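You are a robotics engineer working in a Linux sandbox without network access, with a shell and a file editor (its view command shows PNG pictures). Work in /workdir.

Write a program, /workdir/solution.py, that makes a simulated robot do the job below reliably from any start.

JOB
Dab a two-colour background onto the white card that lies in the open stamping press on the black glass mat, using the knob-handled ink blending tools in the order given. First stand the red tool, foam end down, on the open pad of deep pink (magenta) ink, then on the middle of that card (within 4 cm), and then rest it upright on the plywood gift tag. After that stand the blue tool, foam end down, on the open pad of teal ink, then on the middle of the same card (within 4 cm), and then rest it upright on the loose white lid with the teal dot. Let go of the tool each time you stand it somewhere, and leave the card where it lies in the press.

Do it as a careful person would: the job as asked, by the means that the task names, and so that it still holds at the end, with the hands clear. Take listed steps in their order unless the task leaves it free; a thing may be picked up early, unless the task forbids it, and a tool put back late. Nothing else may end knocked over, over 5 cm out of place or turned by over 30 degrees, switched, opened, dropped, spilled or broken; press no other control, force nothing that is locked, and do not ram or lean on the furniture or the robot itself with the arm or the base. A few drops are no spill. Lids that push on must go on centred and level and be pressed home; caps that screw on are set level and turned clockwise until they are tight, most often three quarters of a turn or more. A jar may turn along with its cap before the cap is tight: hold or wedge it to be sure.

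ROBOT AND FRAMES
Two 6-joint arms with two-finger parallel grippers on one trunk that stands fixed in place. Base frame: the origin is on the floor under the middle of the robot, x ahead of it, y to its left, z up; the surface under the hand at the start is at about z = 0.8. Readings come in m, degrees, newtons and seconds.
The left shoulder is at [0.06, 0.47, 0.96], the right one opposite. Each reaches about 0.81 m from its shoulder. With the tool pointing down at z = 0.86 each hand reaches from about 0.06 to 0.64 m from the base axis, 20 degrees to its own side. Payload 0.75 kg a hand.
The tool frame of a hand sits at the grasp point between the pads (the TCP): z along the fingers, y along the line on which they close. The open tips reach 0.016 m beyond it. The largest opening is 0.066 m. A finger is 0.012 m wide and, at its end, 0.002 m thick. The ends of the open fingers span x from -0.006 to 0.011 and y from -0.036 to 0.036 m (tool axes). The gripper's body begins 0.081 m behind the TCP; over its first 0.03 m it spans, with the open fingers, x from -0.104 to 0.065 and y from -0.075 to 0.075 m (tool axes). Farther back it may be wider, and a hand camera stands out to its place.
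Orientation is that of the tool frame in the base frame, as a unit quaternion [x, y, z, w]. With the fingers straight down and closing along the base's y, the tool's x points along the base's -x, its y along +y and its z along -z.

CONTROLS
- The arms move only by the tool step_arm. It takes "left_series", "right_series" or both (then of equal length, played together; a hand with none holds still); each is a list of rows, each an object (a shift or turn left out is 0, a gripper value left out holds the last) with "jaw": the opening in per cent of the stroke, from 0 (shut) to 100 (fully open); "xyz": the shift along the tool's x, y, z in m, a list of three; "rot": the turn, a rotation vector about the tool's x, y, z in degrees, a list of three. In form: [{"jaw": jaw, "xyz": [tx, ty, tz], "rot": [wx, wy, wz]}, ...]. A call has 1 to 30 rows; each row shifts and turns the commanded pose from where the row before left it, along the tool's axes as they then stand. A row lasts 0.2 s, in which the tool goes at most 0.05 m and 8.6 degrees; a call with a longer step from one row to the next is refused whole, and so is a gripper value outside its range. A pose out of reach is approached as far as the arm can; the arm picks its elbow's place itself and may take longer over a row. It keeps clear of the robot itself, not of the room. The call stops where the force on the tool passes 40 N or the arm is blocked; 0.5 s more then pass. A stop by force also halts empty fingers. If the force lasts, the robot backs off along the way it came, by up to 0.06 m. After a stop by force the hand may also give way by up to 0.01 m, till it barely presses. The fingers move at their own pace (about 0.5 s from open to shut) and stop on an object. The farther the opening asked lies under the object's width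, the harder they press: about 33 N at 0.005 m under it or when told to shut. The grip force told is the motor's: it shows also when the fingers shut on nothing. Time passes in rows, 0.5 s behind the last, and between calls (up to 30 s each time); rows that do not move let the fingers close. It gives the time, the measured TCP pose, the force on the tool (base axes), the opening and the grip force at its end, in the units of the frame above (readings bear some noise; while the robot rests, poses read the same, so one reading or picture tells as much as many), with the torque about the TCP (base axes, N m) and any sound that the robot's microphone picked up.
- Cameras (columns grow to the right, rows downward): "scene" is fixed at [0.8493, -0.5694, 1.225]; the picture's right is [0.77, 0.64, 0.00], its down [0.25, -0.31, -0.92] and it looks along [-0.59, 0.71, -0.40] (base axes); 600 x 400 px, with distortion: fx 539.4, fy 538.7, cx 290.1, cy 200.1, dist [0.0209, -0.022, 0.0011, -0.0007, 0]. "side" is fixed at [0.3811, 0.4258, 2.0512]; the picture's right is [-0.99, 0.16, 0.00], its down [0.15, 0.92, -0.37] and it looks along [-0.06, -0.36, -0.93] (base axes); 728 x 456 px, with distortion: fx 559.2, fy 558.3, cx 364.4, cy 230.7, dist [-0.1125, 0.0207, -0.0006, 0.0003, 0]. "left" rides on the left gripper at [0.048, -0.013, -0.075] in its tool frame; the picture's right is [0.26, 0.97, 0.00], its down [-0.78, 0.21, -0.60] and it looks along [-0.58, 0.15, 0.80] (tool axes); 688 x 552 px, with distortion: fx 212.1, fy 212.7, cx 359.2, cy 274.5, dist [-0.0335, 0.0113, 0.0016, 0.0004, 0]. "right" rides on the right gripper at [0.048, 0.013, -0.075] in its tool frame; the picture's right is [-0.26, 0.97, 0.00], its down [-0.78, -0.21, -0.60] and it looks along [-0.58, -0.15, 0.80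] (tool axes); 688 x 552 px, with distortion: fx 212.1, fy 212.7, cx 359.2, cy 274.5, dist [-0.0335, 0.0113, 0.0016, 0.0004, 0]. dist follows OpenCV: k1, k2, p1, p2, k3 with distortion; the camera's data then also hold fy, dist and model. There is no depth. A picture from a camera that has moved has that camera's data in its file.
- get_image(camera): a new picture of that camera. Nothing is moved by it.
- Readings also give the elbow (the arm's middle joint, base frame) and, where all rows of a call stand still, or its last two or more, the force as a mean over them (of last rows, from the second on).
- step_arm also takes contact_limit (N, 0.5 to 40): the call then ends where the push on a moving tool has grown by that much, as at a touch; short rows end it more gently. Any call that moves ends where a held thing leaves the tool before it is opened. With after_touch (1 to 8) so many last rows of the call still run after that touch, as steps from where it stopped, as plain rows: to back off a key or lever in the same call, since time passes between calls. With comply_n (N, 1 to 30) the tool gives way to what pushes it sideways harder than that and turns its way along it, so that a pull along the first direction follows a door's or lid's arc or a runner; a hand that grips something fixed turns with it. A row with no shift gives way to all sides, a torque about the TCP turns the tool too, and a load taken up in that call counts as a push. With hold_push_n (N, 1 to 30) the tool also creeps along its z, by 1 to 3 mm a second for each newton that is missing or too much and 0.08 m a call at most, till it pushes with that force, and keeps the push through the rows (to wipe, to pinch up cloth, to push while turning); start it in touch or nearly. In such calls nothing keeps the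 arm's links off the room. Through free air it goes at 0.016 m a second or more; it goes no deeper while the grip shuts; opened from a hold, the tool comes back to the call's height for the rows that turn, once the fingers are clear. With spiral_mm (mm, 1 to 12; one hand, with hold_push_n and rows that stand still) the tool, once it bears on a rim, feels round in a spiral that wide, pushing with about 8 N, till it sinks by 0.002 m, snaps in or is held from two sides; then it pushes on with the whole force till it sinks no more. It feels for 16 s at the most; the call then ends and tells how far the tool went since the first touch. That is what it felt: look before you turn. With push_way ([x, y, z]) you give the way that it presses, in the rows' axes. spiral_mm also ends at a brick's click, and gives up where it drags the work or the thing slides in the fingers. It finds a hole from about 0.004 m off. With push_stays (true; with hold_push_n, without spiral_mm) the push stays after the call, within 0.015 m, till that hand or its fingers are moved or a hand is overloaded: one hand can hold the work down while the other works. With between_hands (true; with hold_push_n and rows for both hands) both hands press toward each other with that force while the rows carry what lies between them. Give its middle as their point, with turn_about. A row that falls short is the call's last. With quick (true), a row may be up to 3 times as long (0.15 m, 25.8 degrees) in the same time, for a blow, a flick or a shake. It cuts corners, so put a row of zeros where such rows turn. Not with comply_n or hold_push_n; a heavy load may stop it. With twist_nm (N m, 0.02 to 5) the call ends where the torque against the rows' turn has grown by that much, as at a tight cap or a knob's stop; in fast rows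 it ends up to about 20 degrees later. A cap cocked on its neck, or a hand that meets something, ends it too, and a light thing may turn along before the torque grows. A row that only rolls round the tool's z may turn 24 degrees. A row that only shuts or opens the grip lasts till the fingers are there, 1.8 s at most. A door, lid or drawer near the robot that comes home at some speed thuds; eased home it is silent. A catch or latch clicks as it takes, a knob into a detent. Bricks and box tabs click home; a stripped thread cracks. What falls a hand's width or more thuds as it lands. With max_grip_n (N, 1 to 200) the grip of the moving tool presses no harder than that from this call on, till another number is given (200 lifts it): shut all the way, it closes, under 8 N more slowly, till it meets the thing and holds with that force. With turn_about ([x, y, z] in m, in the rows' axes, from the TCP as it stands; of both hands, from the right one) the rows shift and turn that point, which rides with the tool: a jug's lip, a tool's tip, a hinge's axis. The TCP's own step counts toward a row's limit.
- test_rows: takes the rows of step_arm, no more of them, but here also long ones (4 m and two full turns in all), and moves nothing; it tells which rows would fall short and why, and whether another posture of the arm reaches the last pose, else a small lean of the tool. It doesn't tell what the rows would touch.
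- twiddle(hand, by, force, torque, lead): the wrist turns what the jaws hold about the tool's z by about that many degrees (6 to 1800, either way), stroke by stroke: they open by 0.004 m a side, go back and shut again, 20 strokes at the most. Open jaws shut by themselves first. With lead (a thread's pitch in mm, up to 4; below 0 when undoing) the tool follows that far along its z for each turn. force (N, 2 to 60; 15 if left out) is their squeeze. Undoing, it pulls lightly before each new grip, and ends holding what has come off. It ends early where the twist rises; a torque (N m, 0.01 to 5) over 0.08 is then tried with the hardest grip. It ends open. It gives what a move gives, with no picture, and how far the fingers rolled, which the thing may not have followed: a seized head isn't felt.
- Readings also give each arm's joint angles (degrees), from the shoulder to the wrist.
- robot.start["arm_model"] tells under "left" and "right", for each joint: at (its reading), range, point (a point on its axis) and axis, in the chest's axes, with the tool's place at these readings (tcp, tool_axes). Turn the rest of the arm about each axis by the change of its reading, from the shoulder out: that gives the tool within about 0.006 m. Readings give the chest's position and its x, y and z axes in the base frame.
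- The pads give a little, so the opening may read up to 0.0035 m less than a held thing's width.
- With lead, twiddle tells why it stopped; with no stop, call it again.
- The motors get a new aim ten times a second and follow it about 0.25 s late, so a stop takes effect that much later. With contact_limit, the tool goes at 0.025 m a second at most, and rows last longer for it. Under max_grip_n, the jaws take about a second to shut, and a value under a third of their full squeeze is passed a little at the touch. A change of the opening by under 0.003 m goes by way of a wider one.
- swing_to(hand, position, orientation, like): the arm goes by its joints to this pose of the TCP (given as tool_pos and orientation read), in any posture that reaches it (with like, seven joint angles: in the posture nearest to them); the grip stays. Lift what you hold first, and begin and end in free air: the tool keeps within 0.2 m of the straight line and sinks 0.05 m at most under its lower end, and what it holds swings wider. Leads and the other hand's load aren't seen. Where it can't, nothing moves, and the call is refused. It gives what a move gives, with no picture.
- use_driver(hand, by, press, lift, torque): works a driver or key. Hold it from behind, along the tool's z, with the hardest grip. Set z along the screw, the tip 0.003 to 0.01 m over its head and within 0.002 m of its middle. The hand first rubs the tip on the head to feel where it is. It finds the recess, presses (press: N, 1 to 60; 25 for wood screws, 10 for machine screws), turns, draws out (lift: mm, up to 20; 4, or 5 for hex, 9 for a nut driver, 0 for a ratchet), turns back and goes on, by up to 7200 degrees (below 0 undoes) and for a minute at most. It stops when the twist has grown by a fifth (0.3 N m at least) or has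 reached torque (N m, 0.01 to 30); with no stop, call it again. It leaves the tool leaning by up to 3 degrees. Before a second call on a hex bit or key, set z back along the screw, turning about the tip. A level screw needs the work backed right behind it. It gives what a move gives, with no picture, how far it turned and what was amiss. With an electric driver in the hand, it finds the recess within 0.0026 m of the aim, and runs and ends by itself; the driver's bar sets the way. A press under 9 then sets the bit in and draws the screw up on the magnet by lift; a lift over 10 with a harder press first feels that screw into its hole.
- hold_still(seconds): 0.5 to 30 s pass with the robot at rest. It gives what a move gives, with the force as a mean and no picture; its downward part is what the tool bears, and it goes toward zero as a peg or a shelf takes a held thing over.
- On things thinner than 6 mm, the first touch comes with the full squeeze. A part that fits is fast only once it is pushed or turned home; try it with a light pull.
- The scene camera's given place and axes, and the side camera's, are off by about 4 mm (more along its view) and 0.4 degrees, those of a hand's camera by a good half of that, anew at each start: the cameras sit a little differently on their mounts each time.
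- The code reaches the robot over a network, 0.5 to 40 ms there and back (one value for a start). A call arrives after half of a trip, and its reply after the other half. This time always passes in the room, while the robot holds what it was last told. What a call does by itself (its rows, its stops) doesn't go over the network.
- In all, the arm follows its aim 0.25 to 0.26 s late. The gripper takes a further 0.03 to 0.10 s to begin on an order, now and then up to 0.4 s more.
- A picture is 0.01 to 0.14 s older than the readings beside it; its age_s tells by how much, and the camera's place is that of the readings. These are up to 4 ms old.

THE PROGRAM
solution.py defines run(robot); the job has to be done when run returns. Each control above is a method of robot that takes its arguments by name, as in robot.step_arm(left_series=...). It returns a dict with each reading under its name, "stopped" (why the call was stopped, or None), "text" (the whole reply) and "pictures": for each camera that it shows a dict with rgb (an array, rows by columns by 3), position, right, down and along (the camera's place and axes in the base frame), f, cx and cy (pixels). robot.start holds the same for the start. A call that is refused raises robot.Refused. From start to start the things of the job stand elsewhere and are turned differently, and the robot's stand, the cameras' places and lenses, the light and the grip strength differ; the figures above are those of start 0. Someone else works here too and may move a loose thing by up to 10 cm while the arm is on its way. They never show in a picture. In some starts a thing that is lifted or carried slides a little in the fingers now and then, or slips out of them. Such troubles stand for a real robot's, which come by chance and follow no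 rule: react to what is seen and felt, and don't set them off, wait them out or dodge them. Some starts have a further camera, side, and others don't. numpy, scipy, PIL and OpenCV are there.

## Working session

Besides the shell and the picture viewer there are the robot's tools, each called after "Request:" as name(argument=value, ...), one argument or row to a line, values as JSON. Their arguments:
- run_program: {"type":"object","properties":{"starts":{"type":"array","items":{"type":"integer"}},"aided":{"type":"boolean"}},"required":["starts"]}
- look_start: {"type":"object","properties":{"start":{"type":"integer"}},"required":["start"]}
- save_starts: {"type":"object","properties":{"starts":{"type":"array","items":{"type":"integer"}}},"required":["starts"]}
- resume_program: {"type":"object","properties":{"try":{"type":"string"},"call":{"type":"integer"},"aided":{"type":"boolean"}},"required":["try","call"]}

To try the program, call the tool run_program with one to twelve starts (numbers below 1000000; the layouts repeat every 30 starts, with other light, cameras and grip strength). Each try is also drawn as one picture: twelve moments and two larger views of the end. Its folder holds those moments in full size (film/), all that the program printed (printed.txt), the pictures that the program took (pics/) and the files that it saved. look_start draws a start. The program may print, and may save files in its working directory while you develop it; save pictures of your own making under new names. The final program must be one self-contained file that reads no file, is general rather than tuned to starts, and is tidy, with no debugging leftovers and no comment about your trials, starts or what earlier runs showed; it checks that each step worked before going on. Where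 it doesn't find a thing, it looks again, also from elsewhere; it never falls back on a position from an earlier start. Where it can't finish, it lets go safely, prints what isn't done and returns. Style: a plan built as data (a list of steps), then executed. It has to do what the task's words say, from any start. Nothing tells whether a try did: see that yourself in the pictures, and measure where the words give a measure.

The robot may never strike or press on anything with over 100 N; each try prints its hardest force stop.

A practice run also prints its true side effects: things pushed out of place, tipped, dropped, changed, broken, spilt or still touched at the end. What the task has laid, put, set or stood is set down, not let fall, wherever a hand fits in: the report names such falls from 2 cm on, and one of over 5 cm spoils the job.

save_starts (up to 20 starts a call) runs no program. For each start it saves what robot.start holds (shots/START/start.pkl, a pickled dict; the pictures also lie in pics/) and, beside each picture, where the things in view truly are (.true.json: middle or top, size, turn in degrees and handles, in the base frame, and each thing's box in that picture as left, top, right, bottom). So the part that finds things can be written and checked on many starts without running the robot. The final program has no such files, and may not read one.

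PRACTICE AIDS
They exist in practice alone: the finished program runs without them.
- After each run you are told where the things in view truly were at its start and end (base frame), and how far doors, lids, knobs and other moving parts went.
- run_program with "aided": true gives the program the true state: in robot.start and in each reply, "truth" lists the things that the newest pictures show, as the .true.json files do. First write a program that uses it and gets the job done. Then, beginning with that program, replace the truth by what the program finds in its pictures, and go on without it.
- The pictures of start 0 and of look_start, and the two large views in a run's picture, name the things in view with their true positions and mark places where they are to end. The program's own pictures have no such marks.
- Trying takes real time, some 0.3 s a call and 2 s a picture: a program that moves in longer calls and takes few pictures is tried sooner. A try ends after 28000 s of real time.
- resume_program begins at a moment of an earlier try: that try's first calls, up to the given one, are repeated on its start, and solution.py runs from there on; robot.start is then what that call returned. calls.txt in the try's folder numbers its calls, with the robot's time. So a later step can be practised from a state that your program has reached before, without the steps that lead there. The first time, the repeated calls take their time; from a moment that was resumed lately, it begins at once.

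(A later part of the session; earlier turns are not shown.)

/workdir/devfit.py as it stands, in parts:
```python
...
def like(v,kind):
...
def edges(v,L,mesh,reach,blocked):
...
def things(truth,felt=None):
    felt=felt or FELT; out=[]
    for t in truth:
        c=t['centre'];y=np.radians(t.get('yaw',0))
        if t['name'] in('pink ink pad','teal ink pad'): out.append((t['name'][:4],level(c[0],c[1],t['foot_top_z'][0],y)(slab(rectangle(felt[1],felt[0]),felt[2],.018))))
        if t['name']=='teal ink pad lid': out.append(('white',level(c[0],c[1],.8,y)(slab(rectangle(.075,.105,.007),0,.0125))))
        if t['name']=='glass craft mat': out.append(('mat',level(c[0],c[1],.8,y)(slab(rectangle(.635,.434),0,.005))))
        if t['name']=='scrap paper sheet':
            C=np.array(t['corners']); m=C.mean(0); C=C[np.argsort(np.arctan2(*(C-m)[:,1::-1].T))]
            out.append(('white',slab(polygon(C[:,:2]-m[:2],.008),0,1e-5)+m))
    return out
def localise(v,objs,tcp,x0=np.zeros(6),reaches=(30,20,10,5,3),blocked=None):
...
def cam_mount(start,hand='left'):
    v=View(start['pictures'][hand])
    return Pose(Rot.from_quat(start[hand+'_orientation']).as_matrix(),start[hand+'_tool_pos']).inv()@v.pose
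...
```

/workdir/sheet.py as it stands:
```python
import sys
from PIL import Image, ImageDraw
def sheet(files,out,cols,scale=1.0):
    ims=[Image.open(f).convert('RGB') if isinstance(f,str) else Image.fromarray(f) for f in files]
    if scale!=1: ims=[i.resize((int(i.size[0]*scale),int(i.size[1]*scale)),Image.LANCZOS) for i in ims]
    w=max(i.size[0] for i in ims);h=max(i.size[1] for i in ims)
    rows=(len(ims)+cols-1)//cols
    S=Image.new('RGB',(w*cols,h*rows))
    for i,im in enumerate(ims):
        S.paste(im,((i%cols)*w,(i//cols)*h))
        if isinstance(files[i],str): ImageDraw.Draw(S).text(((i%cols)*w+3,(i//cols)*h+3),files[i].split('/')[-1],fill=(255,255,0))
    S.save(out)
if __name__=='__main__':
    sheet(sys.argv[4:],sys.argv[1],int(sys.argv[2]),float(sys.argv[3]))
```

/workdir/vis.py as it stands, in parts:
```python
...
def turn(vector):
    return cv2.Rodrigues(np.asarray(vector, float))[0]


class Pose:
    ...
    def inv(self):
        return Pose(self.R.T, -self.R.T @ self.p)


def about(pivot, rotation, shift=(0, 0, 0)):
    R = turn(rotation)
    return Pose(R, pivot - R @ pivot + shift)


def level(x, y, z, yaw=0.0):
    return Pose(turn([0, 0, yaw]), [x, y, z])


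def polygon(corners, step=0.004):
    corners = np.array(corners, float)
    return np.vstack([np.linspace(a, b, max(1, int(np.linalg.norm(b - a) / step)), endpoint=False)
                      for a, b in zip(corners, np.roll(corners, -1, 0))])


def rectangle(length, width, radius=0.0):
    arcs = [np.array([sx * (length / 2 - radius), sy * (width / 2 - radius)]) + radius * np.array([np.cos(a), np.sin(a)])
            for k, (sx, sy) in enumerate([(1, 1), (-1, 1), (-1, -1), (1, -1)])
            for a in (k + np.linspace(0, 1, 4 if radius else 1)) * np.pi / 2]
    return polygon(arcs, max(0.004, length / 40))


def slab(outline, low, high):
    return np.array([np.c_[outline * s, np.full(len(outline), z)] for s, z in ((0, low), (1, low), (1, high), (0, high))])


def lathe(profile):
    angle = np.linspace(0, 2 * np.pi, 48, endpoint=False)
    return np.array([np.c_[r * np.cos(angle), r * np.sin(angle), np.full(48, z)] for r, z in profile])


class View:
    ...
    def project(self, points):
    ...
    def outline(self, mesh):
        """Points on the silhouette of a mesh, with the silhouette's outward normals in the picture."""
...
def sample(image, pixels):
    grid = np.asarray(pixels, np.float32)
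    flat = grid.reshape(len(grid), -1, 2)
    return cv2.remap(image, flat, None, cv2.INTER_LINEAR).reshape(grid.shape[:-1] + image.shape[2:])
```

View /workdir/v/a.png

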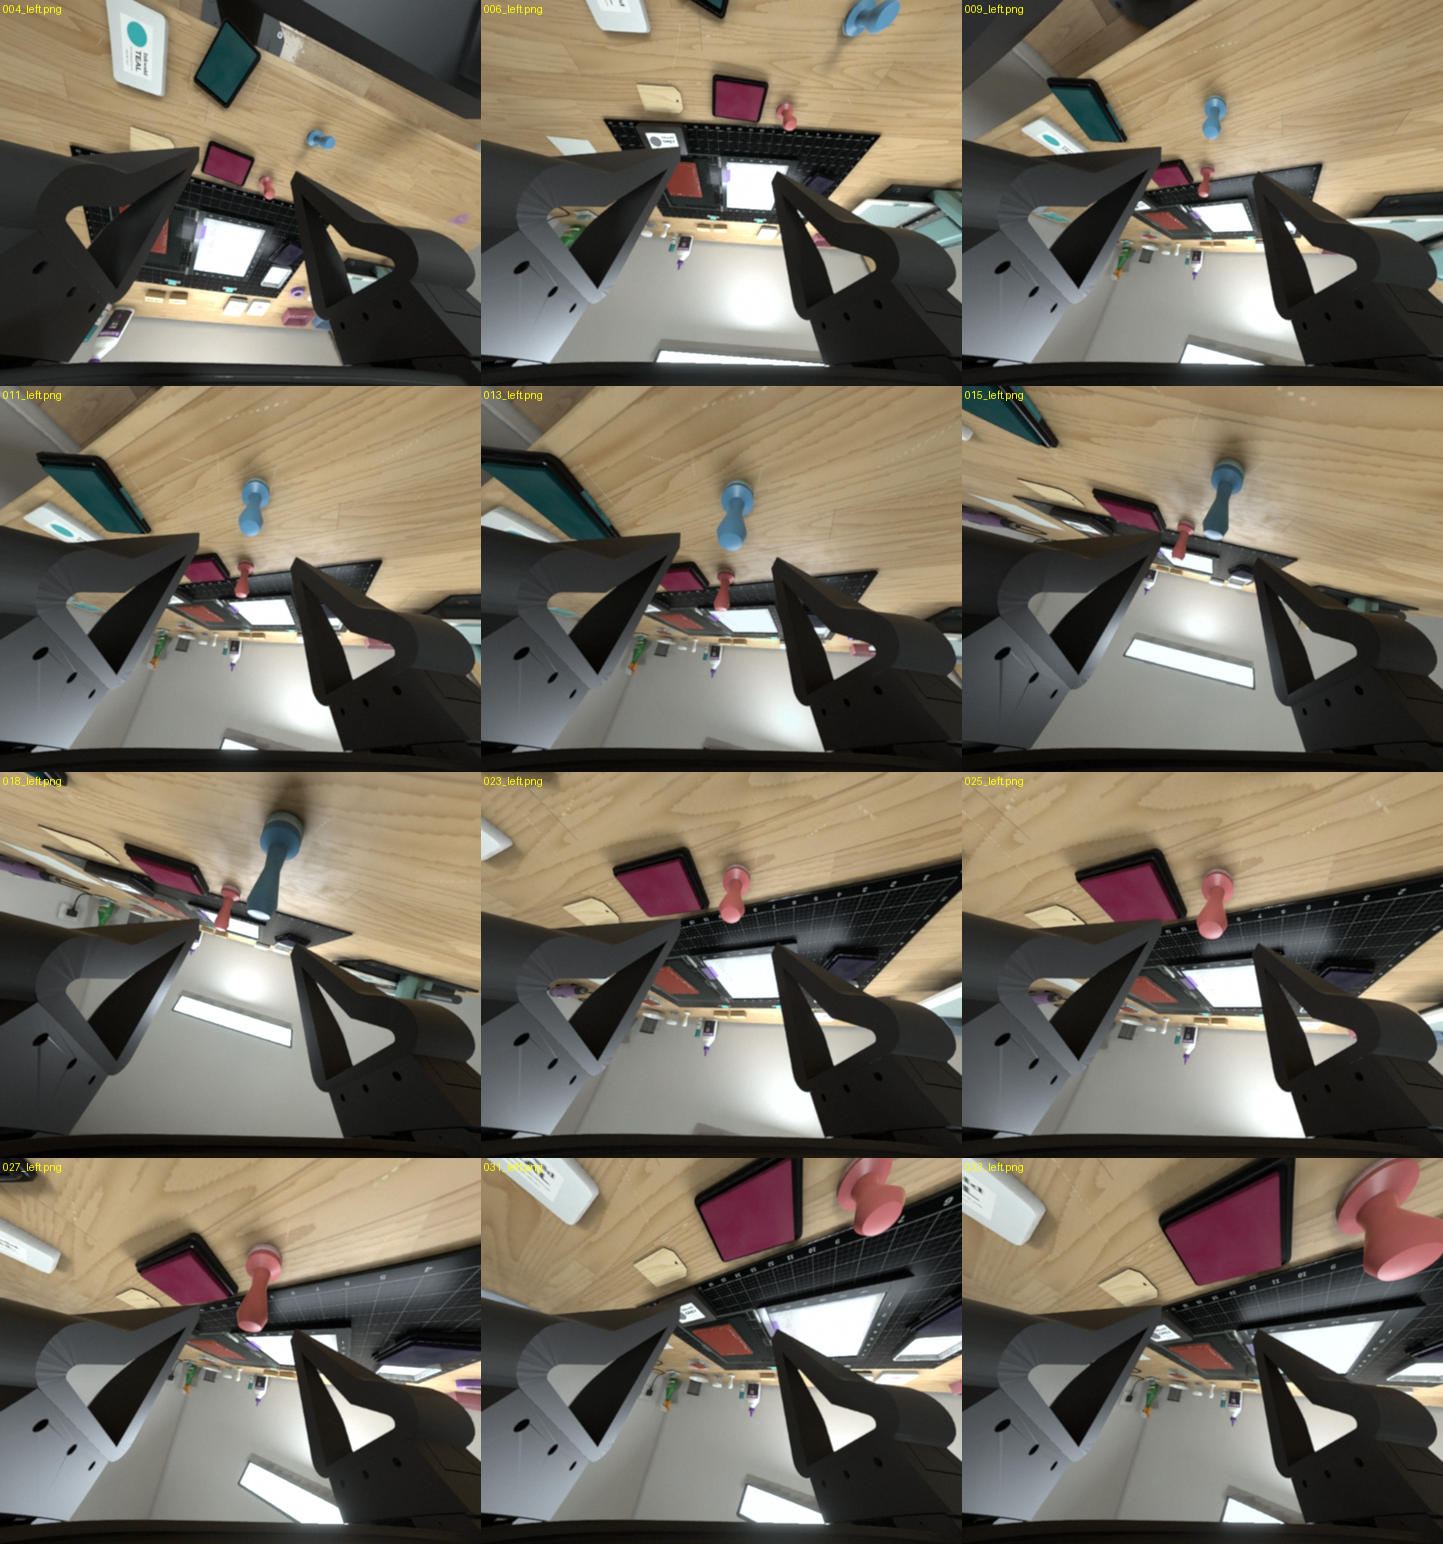

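View /workdir/start0/pics/000_side.png

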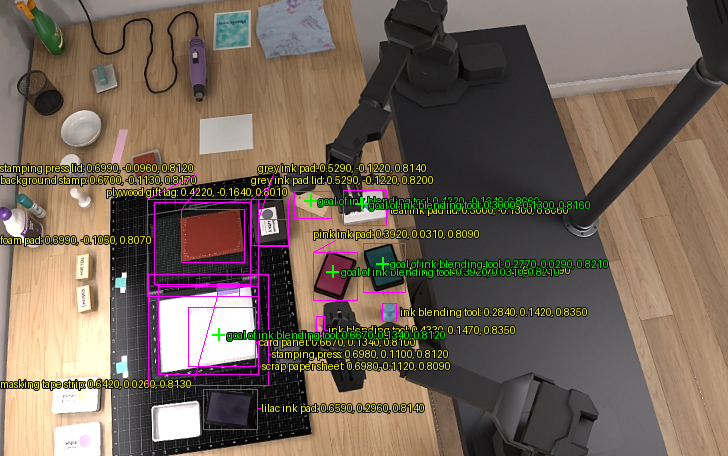

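```bash
cd /workdir
python - <<'E'
import cv2,numpy as np
from sheet import sheet
def crop(f,x,y,w,h,s):
    im=cv2.imread(f)[y:y+h,x:x+w,::-1]; return cv2.resize(im,None,fx=s,fy=s,interpolation=cv2.INTER_CUBIC)
d='runs/009_start4/pics/'
sheet([crop(d+'018_left.png',320,40,150,190,3),crop(d+'027_left.png',300,90,150,190,3),crop(d+'033_left.png',520,0,168,190,3)],'v/a.png',3)
sheet([d+f'0{n}_left.png' for n in (37,42,45,48,50,54)],'v/b.png',3,.75)
E
cat runs/009_start4/pics/033_left.json; python -c "
import json
for t in json.load(open('/workdir/shots/4/pics/000_side.true.json'))['things']:
    if any(k in t['name'] for k in ('tool','tag','teal','card','sheet','press','tape','pink')): print({k:v for k,v in t.items() if k!='box'})
"
```

```text
{"position": [0.3775, 0.1461, 0.9475], "right": [0.5173, 0.8464, -0.126], "down": [0.404, -0.1117, 0.9079], "along": [0.7544, -0.5205, -0.3998], "f": 212.1, "cx": 359.2, "cy": 274.5, "fy": 212.7, "dist": [-0.0335, 0.0113, 0.0016, 0.0004, 0], "model": "radial", "age_s": 0.026}{'name': 'ink blending tool', 'centre': [0.455, 0.194, 0.835], 'size': [0.032, 0.032, 0.071], 'yaw': 94.0, 'tilt': 0, 'foot_top_z': [0.8, 0.871]}
{'name': 'pink ink pad', 'centre': [0.441, 0.099, 0.809], 'size': [0.074, 0.104, 0.018], 'yaw': -5.0, 'tilt': 0, 'foot_top_z': [0.8, 0.818]}
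{'name': 'card panel', 'centre': [0.667, 0.184, 0.81], 'corners': [[0.739, 0.131, 0.81], [0.737, 0.24, 0.81], [0.596, 0.237, 0.81], [0.598, 0.128, 0.81]], 'top_z': 0.81, 'own_corners': [[0.596, 0.237, 0.81], [0.598, 0.128, 0.81], [0.739, 0.131, 0.81], [0.737, 0.24, 0.81]], 'lies_open': 1.0}
{'name': 'plywood gift tag', 'centre': [0.447, -0.058, 0.801], 'size': [0.084, 0.048, 0.003], 'yaw': -92.0, 'tilt': 0, 'foot_top_z': [0.8, 0.803]}
{'name': 'ink blending tool', 'centre': [0.33, 0.258, 0.835], 'size': [0.032, 0.032, 0.071], 'yaw': 28.0, 'tilt': 0, 'foot_top_z': [0.8, 0.871]}
{'name': 'teal ink pad', 'centre': [0.276, 0.055, 0.809], 'size': [0.074, 0.104, 0.018], 'yaw': 70.0, 'tilt': 0, 'foot_top_z': [0.8, 0.818]}
{'name': 'teal ink pad lid', 'centre': [0.3, -0.08, 0.806], 'size': [0.075, 0.105, 0.013], 'yaw': -90.0, 'tilt': 0, 'foot_top_z': [0.8, 0.813]}
{'name': 'stamping press', 'centre': [0.698, 0.16, 0.812], 'size': [0.209, 0.257, 0.015], 'yaw': -90.0, 'tilt': 0, 'foot_top_z': [0.805, 0.82]}
{'name': 'scrap paper sheet', 'centre': [0.698, 0.162, 0.809], 'corners': [[0.807, 0.08, 0.809], [0.806, 0.246, 0.809], [0.589, 0.244, 0.809], [0.59, 0.079, 0.809]], 'top_z': 0.809, 'own_corners': [[0.589, 0.244, 0.809], [0.59, 0.079, 0.809], [0.807, 0.08, 0.809], [0.806, 0.246, 0.809]], 'lies_open': 1.0}
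{'name': 'masking tape strip', 'centre': [0.642, 0.076, 0.813], 'size': [0.024, 0.049, 0.006], 'yaw': -90.0, 'tilt': 0, 'foot_top_z': [0.81, 0.816]}
```

View /workdir/v/a.png

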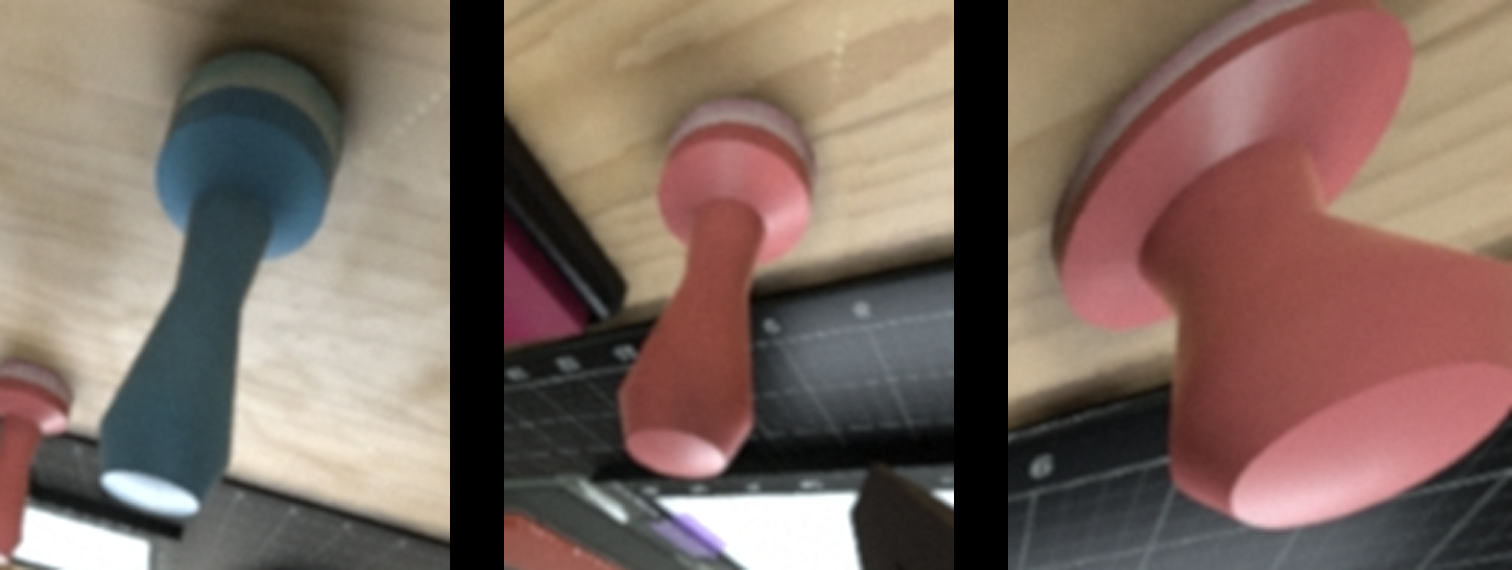

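View /workdir/v/b.png

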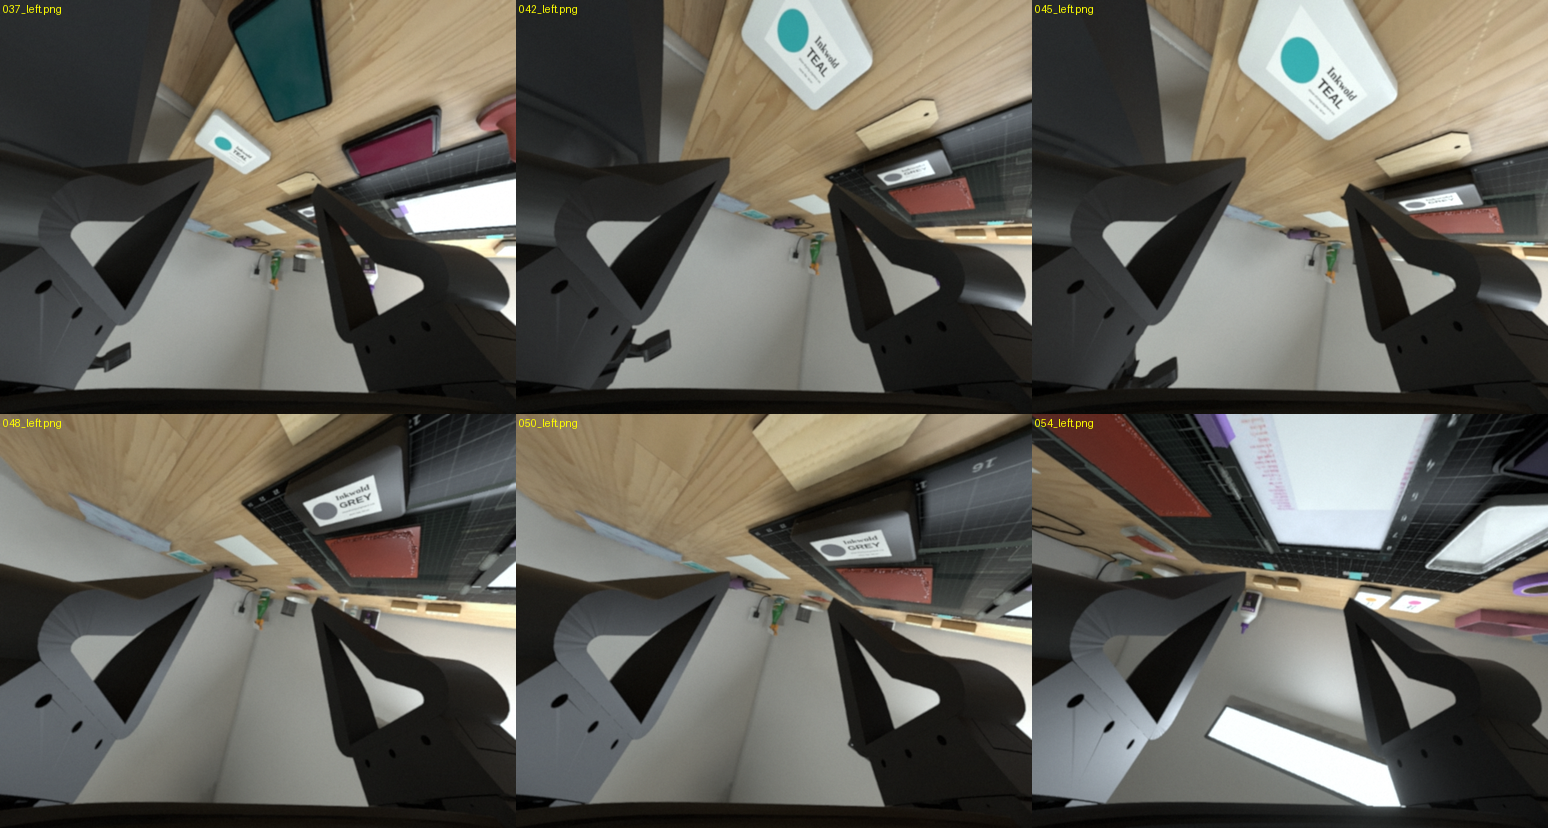

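```bash
cd /workdir && cat > fitmodels.py <<'E'
import json,glob,pickle
from devfit import *
from sheet import sheet
def load(f):
    d=json.load(open(f[:-4]+'.json')); d['rgb']=cv2.imread(f)[...,::-1]; return d
def truth(n):
    T={}
    for f in glob.glob(f'shots/{n}/pics/*.true.json'):
        for t in json.load(open(f))['things']: T[(t['name'],tuple(t['centre']))]=t
    return list(T.values())
if __name__=='__main__':
  out=[]
  for n in (4,7):
    st=pickle.load(open(f'shots/{n}/start.pkl','rb')); M=cam_mount(st); T=truth(n); objs=things(T); x=np.zeros(6)
    for f in sorted(glob.glob(f'runs/009_start{n}/pics/*left.png')):
        v=View(load(f)); hand=v.pose@M.inv()
        x,res,u=localise(v,objs,hand.p,x,reaches=(30,30,20,10,5,3))
        b=np.arctan2(hand.p[1]-.47,hand.p[0]-.06); W=turn([0,0,b])
        print(n,f[-12:-9],hand.p,'pitch %3.0f'%np.degrees(np.arccos(-hand.R[2,2])),'rot',np.degrees(x[:3]),'arm',np.degrees(W.T@x[:3]),'mm',x[3:]*1000,len(res),'%.2f'%np.median(abs(res)))
        out.append((n,f,x,hand.p))
  pickle.dump(out,open('v/loc.pkl','wb'))
E
python fitmodels.py; python -c "
import pickle
s=pickle.load(open('/workdir/shots/4/start.pkl','rb'));print(s['arm_model']['left']);print(s.keys())"
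```

```text
4 000 [0.39 0.34 1.03] pitch   1 rot [-1.49  0.76  2.93] arm [-1.67  0.15  2.93] mm [ 2.91 16.66 -0.08] 96 0.22
4 004 [0.37 0.11 1.04] pitch   9 rot [-0.54 -0.1   3.84] arm [-0.28 -0.48  3.84] mm [-1.7  10.81 -0.98] 290 0.30
4 006 [0.4  0.1  1.07] pitch  14 rot [-1.87  0.41  4.14] arm [-1.57 -1.1   4.14] mm [-0.83 11.33  0.98] 176 0.28
4 009 [0.3  0.28 0.98] pitch  20 rot [-1.08  0.61  4.22] arm [-1.22 -0.19  4.22] mm [-3.38  0.63 -2.08] 223 0.41
4 011 [0.32 0.27 0.93] pitch  21 rot [-0.    1.34  3.51] arm [-0.83  1.06  3.51] mm [0.22 3.23 6.93] 202 0.24
4 013 [0.32 0.26 0.9 ] pitch  21 rot [-0.03  1.27  3.53] arm [-0.81  0.98  3.53] mm [-0.29  2.98  6.28] 173 0.28
4 015 [0.29 0.27 0.91] pitch  45 rot [-2.77  0.85  3.01] arm [-2.64 -1.2   3.01] mm [0.71 2.16 3.64] 146 0.16
4 018 [0.3  0.26 0.9 ] pitch  56 rot [-3.71  2.47  1.82] arm [-4.43 -0.53  1.82] mm [1.64 4.15 7.11] 139 0.22
4 023 [0.44 0.21 0.93] pitch  21 rot [-1.29  0.8   3.59] arm [-1.52 -0.08  3.59] mm [ 0.83  4.79 -0.91] 133 0.21
4 025 [0.45 0.2  0.9 ] pitch  21 rot [-0.94  2.04  3.2 ] arm [-1.93  1.13  3.2 ] mm [1.32 8.15 8.  ] 108 0.12
4 027 [0.44 0.21 0.89] pitch  39 rot [-0.92  2.21  3.02] arm [-2.01  1.3   3.02] mm [ 0.21 -0.28  2.97] 134 0.28
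4 031 [0.44 0.1  0.96] pitch  30 rot [-1.88  2.24  3.47] arm [-2.91  0.3   3.47] mm [ 3.26  6.62 -1.6 ] 146 0.34
4 033 [0.44 0.1  0.91] pitch  30 rot [2.96 6.44 4.54] arm [-2.34  6.69  4.54] mm [ 7.44 -2.22  6.93] 123 0.90
4 037 [0.28 0.06 0.95] pitch  28 rot [-0.3   2.25  3.52] arm [-2.14  0.78  3.52] mm [3.09 3.24 5.5 ] 228 0.29
4 039 [0.28 0.05 0.91] pitch  31 rot [-0.24  2.24  3.64] arm [-2.09  0.83  3.64] mm [1.05 1.99 4.6 ] 201 0.34
4 042 [ 0.3  -0.08  0.96] pitch  35 rot [-1.42  2.15  3.22] arm [-2.54 -0.43  3.22] mm [1.88 3.64 3.53] 56 0.05
4 045 [ 0.3  -0.08  0.91] pitch  35 rot [-1.23  2.32  3.01] arm [-2.62 -0.19  3.01] mm [1.59 1.84 2.89] 60 0.04
4 048 [ 0.45 -0.06  0.96] pitch  54 rot [-2.14  2.3   2.73] arm [-3.12 -0.37  2.73] mm [-0.22 -0.97 -1.12] 5 0.05
4 050 [ 0.45 -0.06  0.91] pitch  55 rot [36.43 17.86 -3.42] arm [ 7.16 39.94 -3.42] mm [-0.07  2.77  1.16] 9 0.32
4 054 [0.66 0.18 0.96] pitch  45 rot [ 52.72   9.31 -31.19] arm [ 43.66  30.99 -31.19] mm [ 15.53  -0.85 132.81] 11 0.31
4 057 [0.67 0.18 0.91] pitch  45 rot [-23.27 -11.93 -22.26] arm [-15.93 -20.73 -22.26] mm [  11.87  282.26 -166.1 ] 20 0.43
7 000 [0.31 0.17 1.07] pitch   1 rot [-1.7  -2.5  -0.76] arm [ 0.82 -2.91 -0.76] mm [-0.84  5.53 -8.45] 164 0.15
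7 004 [0.37 0.11 1.04] pitch  10 rot [-1.52 -2.74  0.04] arm [ 1.09 -2.94  0.04] mm [-3.58  3.14 -6.62] 202 0.17
7 006 [0.4  0.1  1.07] pitch  14 rot [-1.62 -1.05 -1.34] arm [-0.33 -1.9  -1.34] mm [ 6.33  3.2  -4.23] 180 0.31
7 009 [0.29 0.21 0.98] pitch  19 rot [-3.29  0.94 -3.05] arm [-2.89 -1.82 -3.05] mm [ 4.25 21.86  8.06] 106 0.14
7 011 [0.3  0.2  0.93] pitch  21 rot [-1.98  4.05 -3.79] arm [-4.34  1.23 -3.79] mm [ 1.73 22.38 24.88] 109 0.59
7 013 [0.31 0.19 0.9 ] pitch  21 rot [-1.06 -0.41 -2.92] arm [-0.41 -1.06 -2.92] mm [ 0.47 -0.45  2.38] 112 0.24
7 015 [0.28 0.2  0.91] pitch  45 rot [ 1.12  0.23 -2.82] arm [ 0.53  1.02 -2.82] mm [-7.35 -7.76  4.69] 189 0.36
7 018 [0.29 0.19 0.9 ] pitch  56 rot [ 1.61  0.55 -2.94] arm [ 0.6   1.59 -2.94] mm [-8.46 -6.97  2.21] 224 0.39
7 023 [0.45 0.15 0.93] pitch  21 rot [-1.22 -2.24 -1.43] arm [ 0.44 -2.51 -1.43] mm [-1.71 -5.97 -9.37] 124 0.20
7 025 [0.46 0.15 0.9 ] pitch  20 rot [-0.67 -2.59 -1.38] arm [ 1.1  -2.44 -1.38] mm [-2.84 -7.43 -6.82] 80 0.16
7 027 [0.45 0.16 0.89] pitch  39 rot [ 1.69 -0.92 -1.32] arm [ 1.89  0.33 -1.32] mm [-0.84 -4.35  1.82] 127 0.37
7 031 [0.47 0.04 0.96] pitch  29 rot [-0.3  -2.69 -0.45] arm [ 1.73 -2.08 -0.45] mm [-5.93 -2.54  0.81] 102 0.34
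7 033 [0.48 0.04 0.91] pitch  30 rot [-0.11 -2.82 -0.78] arm [ 1.96 -2.03 -0.78] mm [-5.82 -3.41  1.73] 110 0.29
7 037 [0.35 0.04 0.95] pitch  28 rot [-0.84 -2.41 -1.45] arm [ 1.55 -2.03 -1.45] mm [-5.04 -1.83 -0.1 ] 223 0.33
7 039 [0.35 0.03 0.91] pitch  30 rot [-0.26 -1.71 -1.75] arm [ 1.29 -1.16 -1.75] mm [-4.74 -3.34  1.47] 194 0.42
7 042 [ 0.35 -0.08  0.96] pitch  34 rot [ 0.88 -1.17 -2.17] arm [ 1.44  0.23 -2.17] mm [ -1.95 -10.35  -0.36] 85 0.32
7 045 [ 0.35 -0.08  0.91] pitch  35 rot [ 0.71 -1.01 -2.44] arm [ 1.22  0.15 -2.44] mm [-3.59 -8.84 -0.15] 79 0.27
7 048 [ 0.47 -0.11  0.96] pitch  54 rot [0. 0. 0.] arm [0. 0. 0.] mm [ 0.  0. -0.] 0 nan
7 050 [ 0.47 -0.11  0.91] pitch  55 rot [0. 0. 0.] arm [0. 0. 0.] mm [ 0.  0. -0.] 0 nan
{'at': [21.95, -0.58, 0.0, 95.98, -0.11, 85.27, 21.9], 'range': [[-175.0, 175.0], [-104.0, 70.0], [0.0, 0.0], [2.0, 178.0], [-175.0, 175.0], [-105.0, 126.0], [-175.0, 175.0]], 'point': [[0.06, 0.47, -0.048], [0.06, 0.47, 0.0], [0.06, 0.47, 0.0], [0.1124, 0.4489, 0.3006], [0.2971, 0.3744, 0.2818], [0.3894, 0.3372, 0.2724], [0.3884, 0.3379, 0.1677]], 'axis': [[0.0, 0.0, -1.0], [0.3738, 0.9275, 0.0], [0.0, 0.0, 0.0], [0.3738, 0.9275, 0.0], [-0.9234, 0.3722, 0.094], [0.374, 0.9274, 0.002], [0.01, -0.0061, 0.9999]], 'slides': [False, False, False, False, False, False, False], 'tcp': [0.3875, 0.3385, 0.0727], 'tool_axes': [[-1.0, 0.0002, 0.0092], [0.0003, 1.0, 0.0061], [-0.0092, 0.0061, -0.9999]]}
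dict_keys(['stopped', 'text', 't', 'left_tool_pos', 'left_orientation', 'left_contact_force', 'left_ft_torque', 'left_width', 'left_grasp_force', 'left_joint angles', 'left_elbow', 'right_tool_pos', 'right_orientation', 'right_contact_force', 'right_ft_torque', 'right_width', 'right_grasp_force', 'right_joint angles', 'right_elbow', 'chest position', 'chest axes', 'pictures', 'arm_model'])
numpy/_core/fromnumeric.py:3860: RuntimeWarning: Mean of empty slice.
  return _methods._mean(a, axis=axis, dtype=dtype,
numpy/_core/_methods.py:144: RuntimeWarning: invalid value encountered in scalar divide
  ret = ret.dtype.type(ret / rcount)
```

```bash
cd /workdir && cat > fit2.py <<'E'
from fitmodels import *
import warnings; warnings.simplefilter('ignore')
def poly(c,n=8):
    c=np.array(c,float); return np.vstack([np.linspace(a,b,n if k else 1,endpoint=False) for a,b,k in zip(c,np.roll(c,-1,0),np.linalg.norm(c-np.roll(c,-1,0),axis=1)>.008)])
def rect(l,w,r):
    return poly([np.array([sx*(l/2-r),sy*(w/2-r)])+r*np.array([np.cos(a),np.sin(a)]) for k,(sx,sy) in enumerate([(1,1),(-1,1),(-1,-1),(1,-1)]) for a in (k+np.linspace(0,1,4))*np.pi/2],16)
names=dict(fw=60,fl=90,fr=1,flo=14,lw=75,ll=105,lr=7,llo=.5,lhi=12.5,z0=8,z1=13,z2=17,r2=6.8,z3=40,r3=5.2,z4=62,r4=10,r5=6.5,r0=16,tc=12,td=12)
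def meshes(p,T):
    g={k:x/1000 for k,x in zip(names,p)}; out=[]
    tools=sorted([t for t in T if 'blending' in t['name']],key=lambda t:t['centre'][0])
    for t in T:
        c=t['centre'];y=np.radians(t.get('yaw',0)); P=level(c[0],c[1],.8,y)
        if t['name'] in('pink ink pad','teal ink pad'): out.append((t['name'][:4],P(slab(rect(g['fw'],g['fl'],g['fr']),g['flo'],.018))))
        if t['name']=='teal ink pad lid': out.append(('white',P(slab(rect(g['lw'],g['ll'],g['lr']),g['llo'],g['lhi']))))
        if t['name']=='glass craft mat': out.append(('mat',P(slab(rectangle(.635,.434),0,.005))))
        if t['name']=='scrap paper sheet':
            C=np.array(t['corners']); m=C.mean(0); C=C[np.argsort(np.arctan2(*(C-m)[:,1::-1].T))]
            out.append(('white',slab(polygon(C[:,:2]-m[:2],.008),0,1e-5)+m))
        if 'blending' in t['name']:
            prof=[(0,g['z0']),(g['r0'],g['z0']),(g['r0'],g['z1']),(g['r2'],g['z2'])]
            for a,b,n in(((g['r2'],g['z2']),(g['r3'],g['z3']),5),((g['r3'],g['z3']),(g['r4'],g['z4']),6),((g['r4'],g['z4']),(g['r5'],.071),3)): prof+=list(np.linspace(a,b,n+1)[1:])
            out.append(('blue' if t is tools[0] else 'red',P(lathe(prof+[(0,.071)]))))
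    return out
def like2(v,k):
    rg,bg,l=v.tone[...,0],v.tone[...,1],v.tone[...,2]
    if k=='blue': return sig((-rg-0.3)/0.2)*sig((bg-0.22)/0.15)
    return like(v,k)
blocked=np.zeros((552,688),np.uint8); cv2.fillPoly(blocked,FINGERS,1); blocked=cv2.dilate(blocked,np.ones((9,9)))
D=[]
for n,f,x,tcp in pickle.load(open('v/loc.pkl','rb')):
    k=int(f[-12:-9])
    if k in(0,48,50,54,57) or (n,k) in ((7,9),(7,11)): continue
    if (n,k)==(4,33): x=D[-1][3].copy()
    v=View(load(f)); v.read=v.pose; D.append([v,truth(n),tcp,x.copy(),f])
p=np.array(list(names.values()),float); p0=p.copy()
for reach in (8,6,4,3,3,3):
    rows=[];res=[]
    for i,(v,T,tcp,x,f) in enumerate(D):
        v.pose=about(tcp,x[:3],x[3:])@v.read
        ms=meshes(p,T); dms=[meshes(p+np.eye(len(p))[k]*.01,T) for k in range(len(p))]
        for j,(kind,m) in enumerate(ms):
            P,n,u=edges(v,like2(v,kind),m,reach,blocked)
            if len(P)<3: continue
            flat=m.reshape(-1,3); idx=np.argsort(((P[:,None]-flat)**2).sum(2),axis=1)[:,:2]
            r=((v.project(P)-u)*n).sum(1); J=np.zeros((len(P),len(p)+6*len(D)))
            for k in range(len(p)):
                dP=(dms[k][j][1]-m).reshape(-1,3)[idx].mean(1); J[:,k]=(((v.project(P+dP)-u)*n).sum(1)-r)/.01
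            for k in range(6):
                y=x+np.eye(6)[k]*1e-5; v.pose=about(tcp,y[:3],y[3:])@v.read; J[:,len(p)+6*i+k]=(((v.project(P)-u)*n).sum(1)-r)/1e-5
            v.pose=about(tcp,x[:3],x[3:])@v.read
            rows.append(J);res.append(r)
    J=np.vstack(rows);r=np.concatenate(res); d=np.zeros(J.shape[1])
    for _ in range(8):
        w=1/(1+((r+J@d)/(reach/5))**2); H=J.T@(J*w[:,None])+np.diag(np.r_[np.full(len(p),1.),np.tile([1e3]*3+[1e4]*3,len(D))]); d=-np.linalg.solve(H,J.T@(w*r))
    p+=d[:len(p)]
    for i in range(len(D)): D[i][3]+=d[len(p)+6*i:len(p)+6*i+6]
    print(reach,np.median(abs(r)),{k:round(float(a),1) for k,a in zip(names,p)})
ims=[]
for v,T,tcp,x,f in D:
    v.pose=about(tcp,x[:3],x[3:])@v.read
    if f[-22:-9] in('rt4/pics/018','art4/pics/018','art4/pics/027','art4/pics/039','art7/pics/018','art7/pics/027','art7/pics/033'):
        s=3; im=cv2.resize(v.rgb.astype(np.uint8),None,fx=s,fy=s,interpolation=cv2.INTER_CUBIC)
        for k,m in meshes(p,T):
            for a in (v.project(v.outline(m)[0])*s+1).round().astype(int): cv2.circle(im,tuple(a.tolist()),1,(0,255,0),-1)
        ims.append(im[0:720,600:1400])
sheet(ims,'v/a.png',3,.66)
pickle.dump([(f,x,tcp) for v,T,tcp,x,f in D],open('v/loc2.pkl','wb'))
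# rectified tag
ims=[]
for v,T,tcp,x,f in D:
    if f[-12:-9] in('042','045','006'):
        t=[t for t in T if 'tag' in t['name']][0]; P=level(*t['centre'][:2],.803,np.radians(t['yaw']))
        X,Y=np.meshgrid(np.arange(-60,60,.25)/1000,np.arange(40,-40,-.25)/1000)
        im=sample(v.rgb,v.project(P(np.dstack([X,Y,0*X])))).astype(np.uint8).copy()
        for a in range(0,480,40): im[::4,a]=0
        for a in range(0,320,40): im[a,::4]=0
        ims.append(im)
sheet(ims,'v/b.png',3)
E
python fit2.py
```

```text
8 1.141379865828882 {'fw': 60.3, 'fl': 87.2, 'fr': 3.4, 'flo': 12.7, 'lw': 75.0, 'll': 105.2, 'lr': 7.3, 'llo': 1.4, 'lhi': 11.8, 'z0': 8.3, 'z1': 12.9, 'z2': 17.0, 'r2': 6.8, 'z3': 38.7, 'r3': 7.3, 'z4': 61.2, 'r4': 12.0, 'r5': 7.5, 'r0': 15.7, 'tc': 12.0, 'td': 12.0}
6 0.444724275374083 {'fw': 60.2, 'fl': 86.9, 'fr': 3.1, 'flo': 12.4, 'lw': 74.9, 'll': 105.0, 'lr': 7.2, 'llo': 1.2, 'lhi': 11.6, 'z0': 8.2, 'z1': 13.1, 'z2': 17.0, 'r2': 6.6, 'z3': 37.4, 'r3': 7.2, 'z4': 61.2, 'r4': 12.3, 'r5': 8.1, 'r0': 15.8, 'tc': 12.0, 'td': 12.0}
4 0.34897413077164086 {'fw': 60.1, 'fl': 86.8, 'fr': 3.0, 'flo': 12.3, 'lw': 74.8, 'll': 104.8, 'lr': 7.1, 'llo': 1.2, 'lhi': 11.8, 'z0': 8.1, 'z1': 13.0, 'z2': 17.0, 'r2': 7.0, 'z3': 36.2, 'r3': 7.0, 'z4': 61.1, 'r4': 12.3, 'r5': 8.3, 'r0': 15.9, 'tc': 12.0, 'td': 12.0}
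3 0.298626884461012 {'fw': 60.0, 'fl': 86.7, 'fr': 2.9, 'flo': 12.2, 'lw': 74.7, 'll': 104.7, 'lr': 7.1, 'llo': 1.2, 'lhi': 12.0, 'z0': 8.0, 'z1': 12.9, 'z2': 17.1, 'r2': 7.1, 'z3': 35.6, 'r3': 6.9, 'z4': 61.0, 'r4': 12.3, 'r5': 8.4, 'r0': 15.9, 'tc': 12.0, 'td': 12.0}
3 0.2772231485636272 {'fw': 59.9, 'fl': 86.7, 'fr': 2.9, 'flo': 12.1, 'lw': 74.7, 'll': 104.7, 'lr': 7.1, 'llo': 1.2, 'lhi': 12.2, 'z0': 8.0, 'z1': 12.8, 'z2': 17.2, 'r2': 7.2, 'z3': 35.0, 'r3': 6.8, 'z4': 60.8, 'r4': 12.3, 'r5': 8.4, 'r0': 15.9, 'tc': 12.0, 'td': 12.0}
3 0.2652004725617801 {'fw': 59.9, 'fl': 86.7, 'fr': 2.9, 'flo': 12.1, 'lw': 74.7, 'll': 104.7, 'lr': 7.0, 'llo': 1.3, 'lhi': 12.3, 'z0': 7.9, 'z1': 12.8, 'z2': 17.4, 'r2': 7.4, 'z3': 34.4, 'r3': 6.6, 'z4': 60.7, 'r4': 12.3, 'r5': 8.4, 'r0': 15.9, 'tc': 12.0, 'td': 12.0}
```

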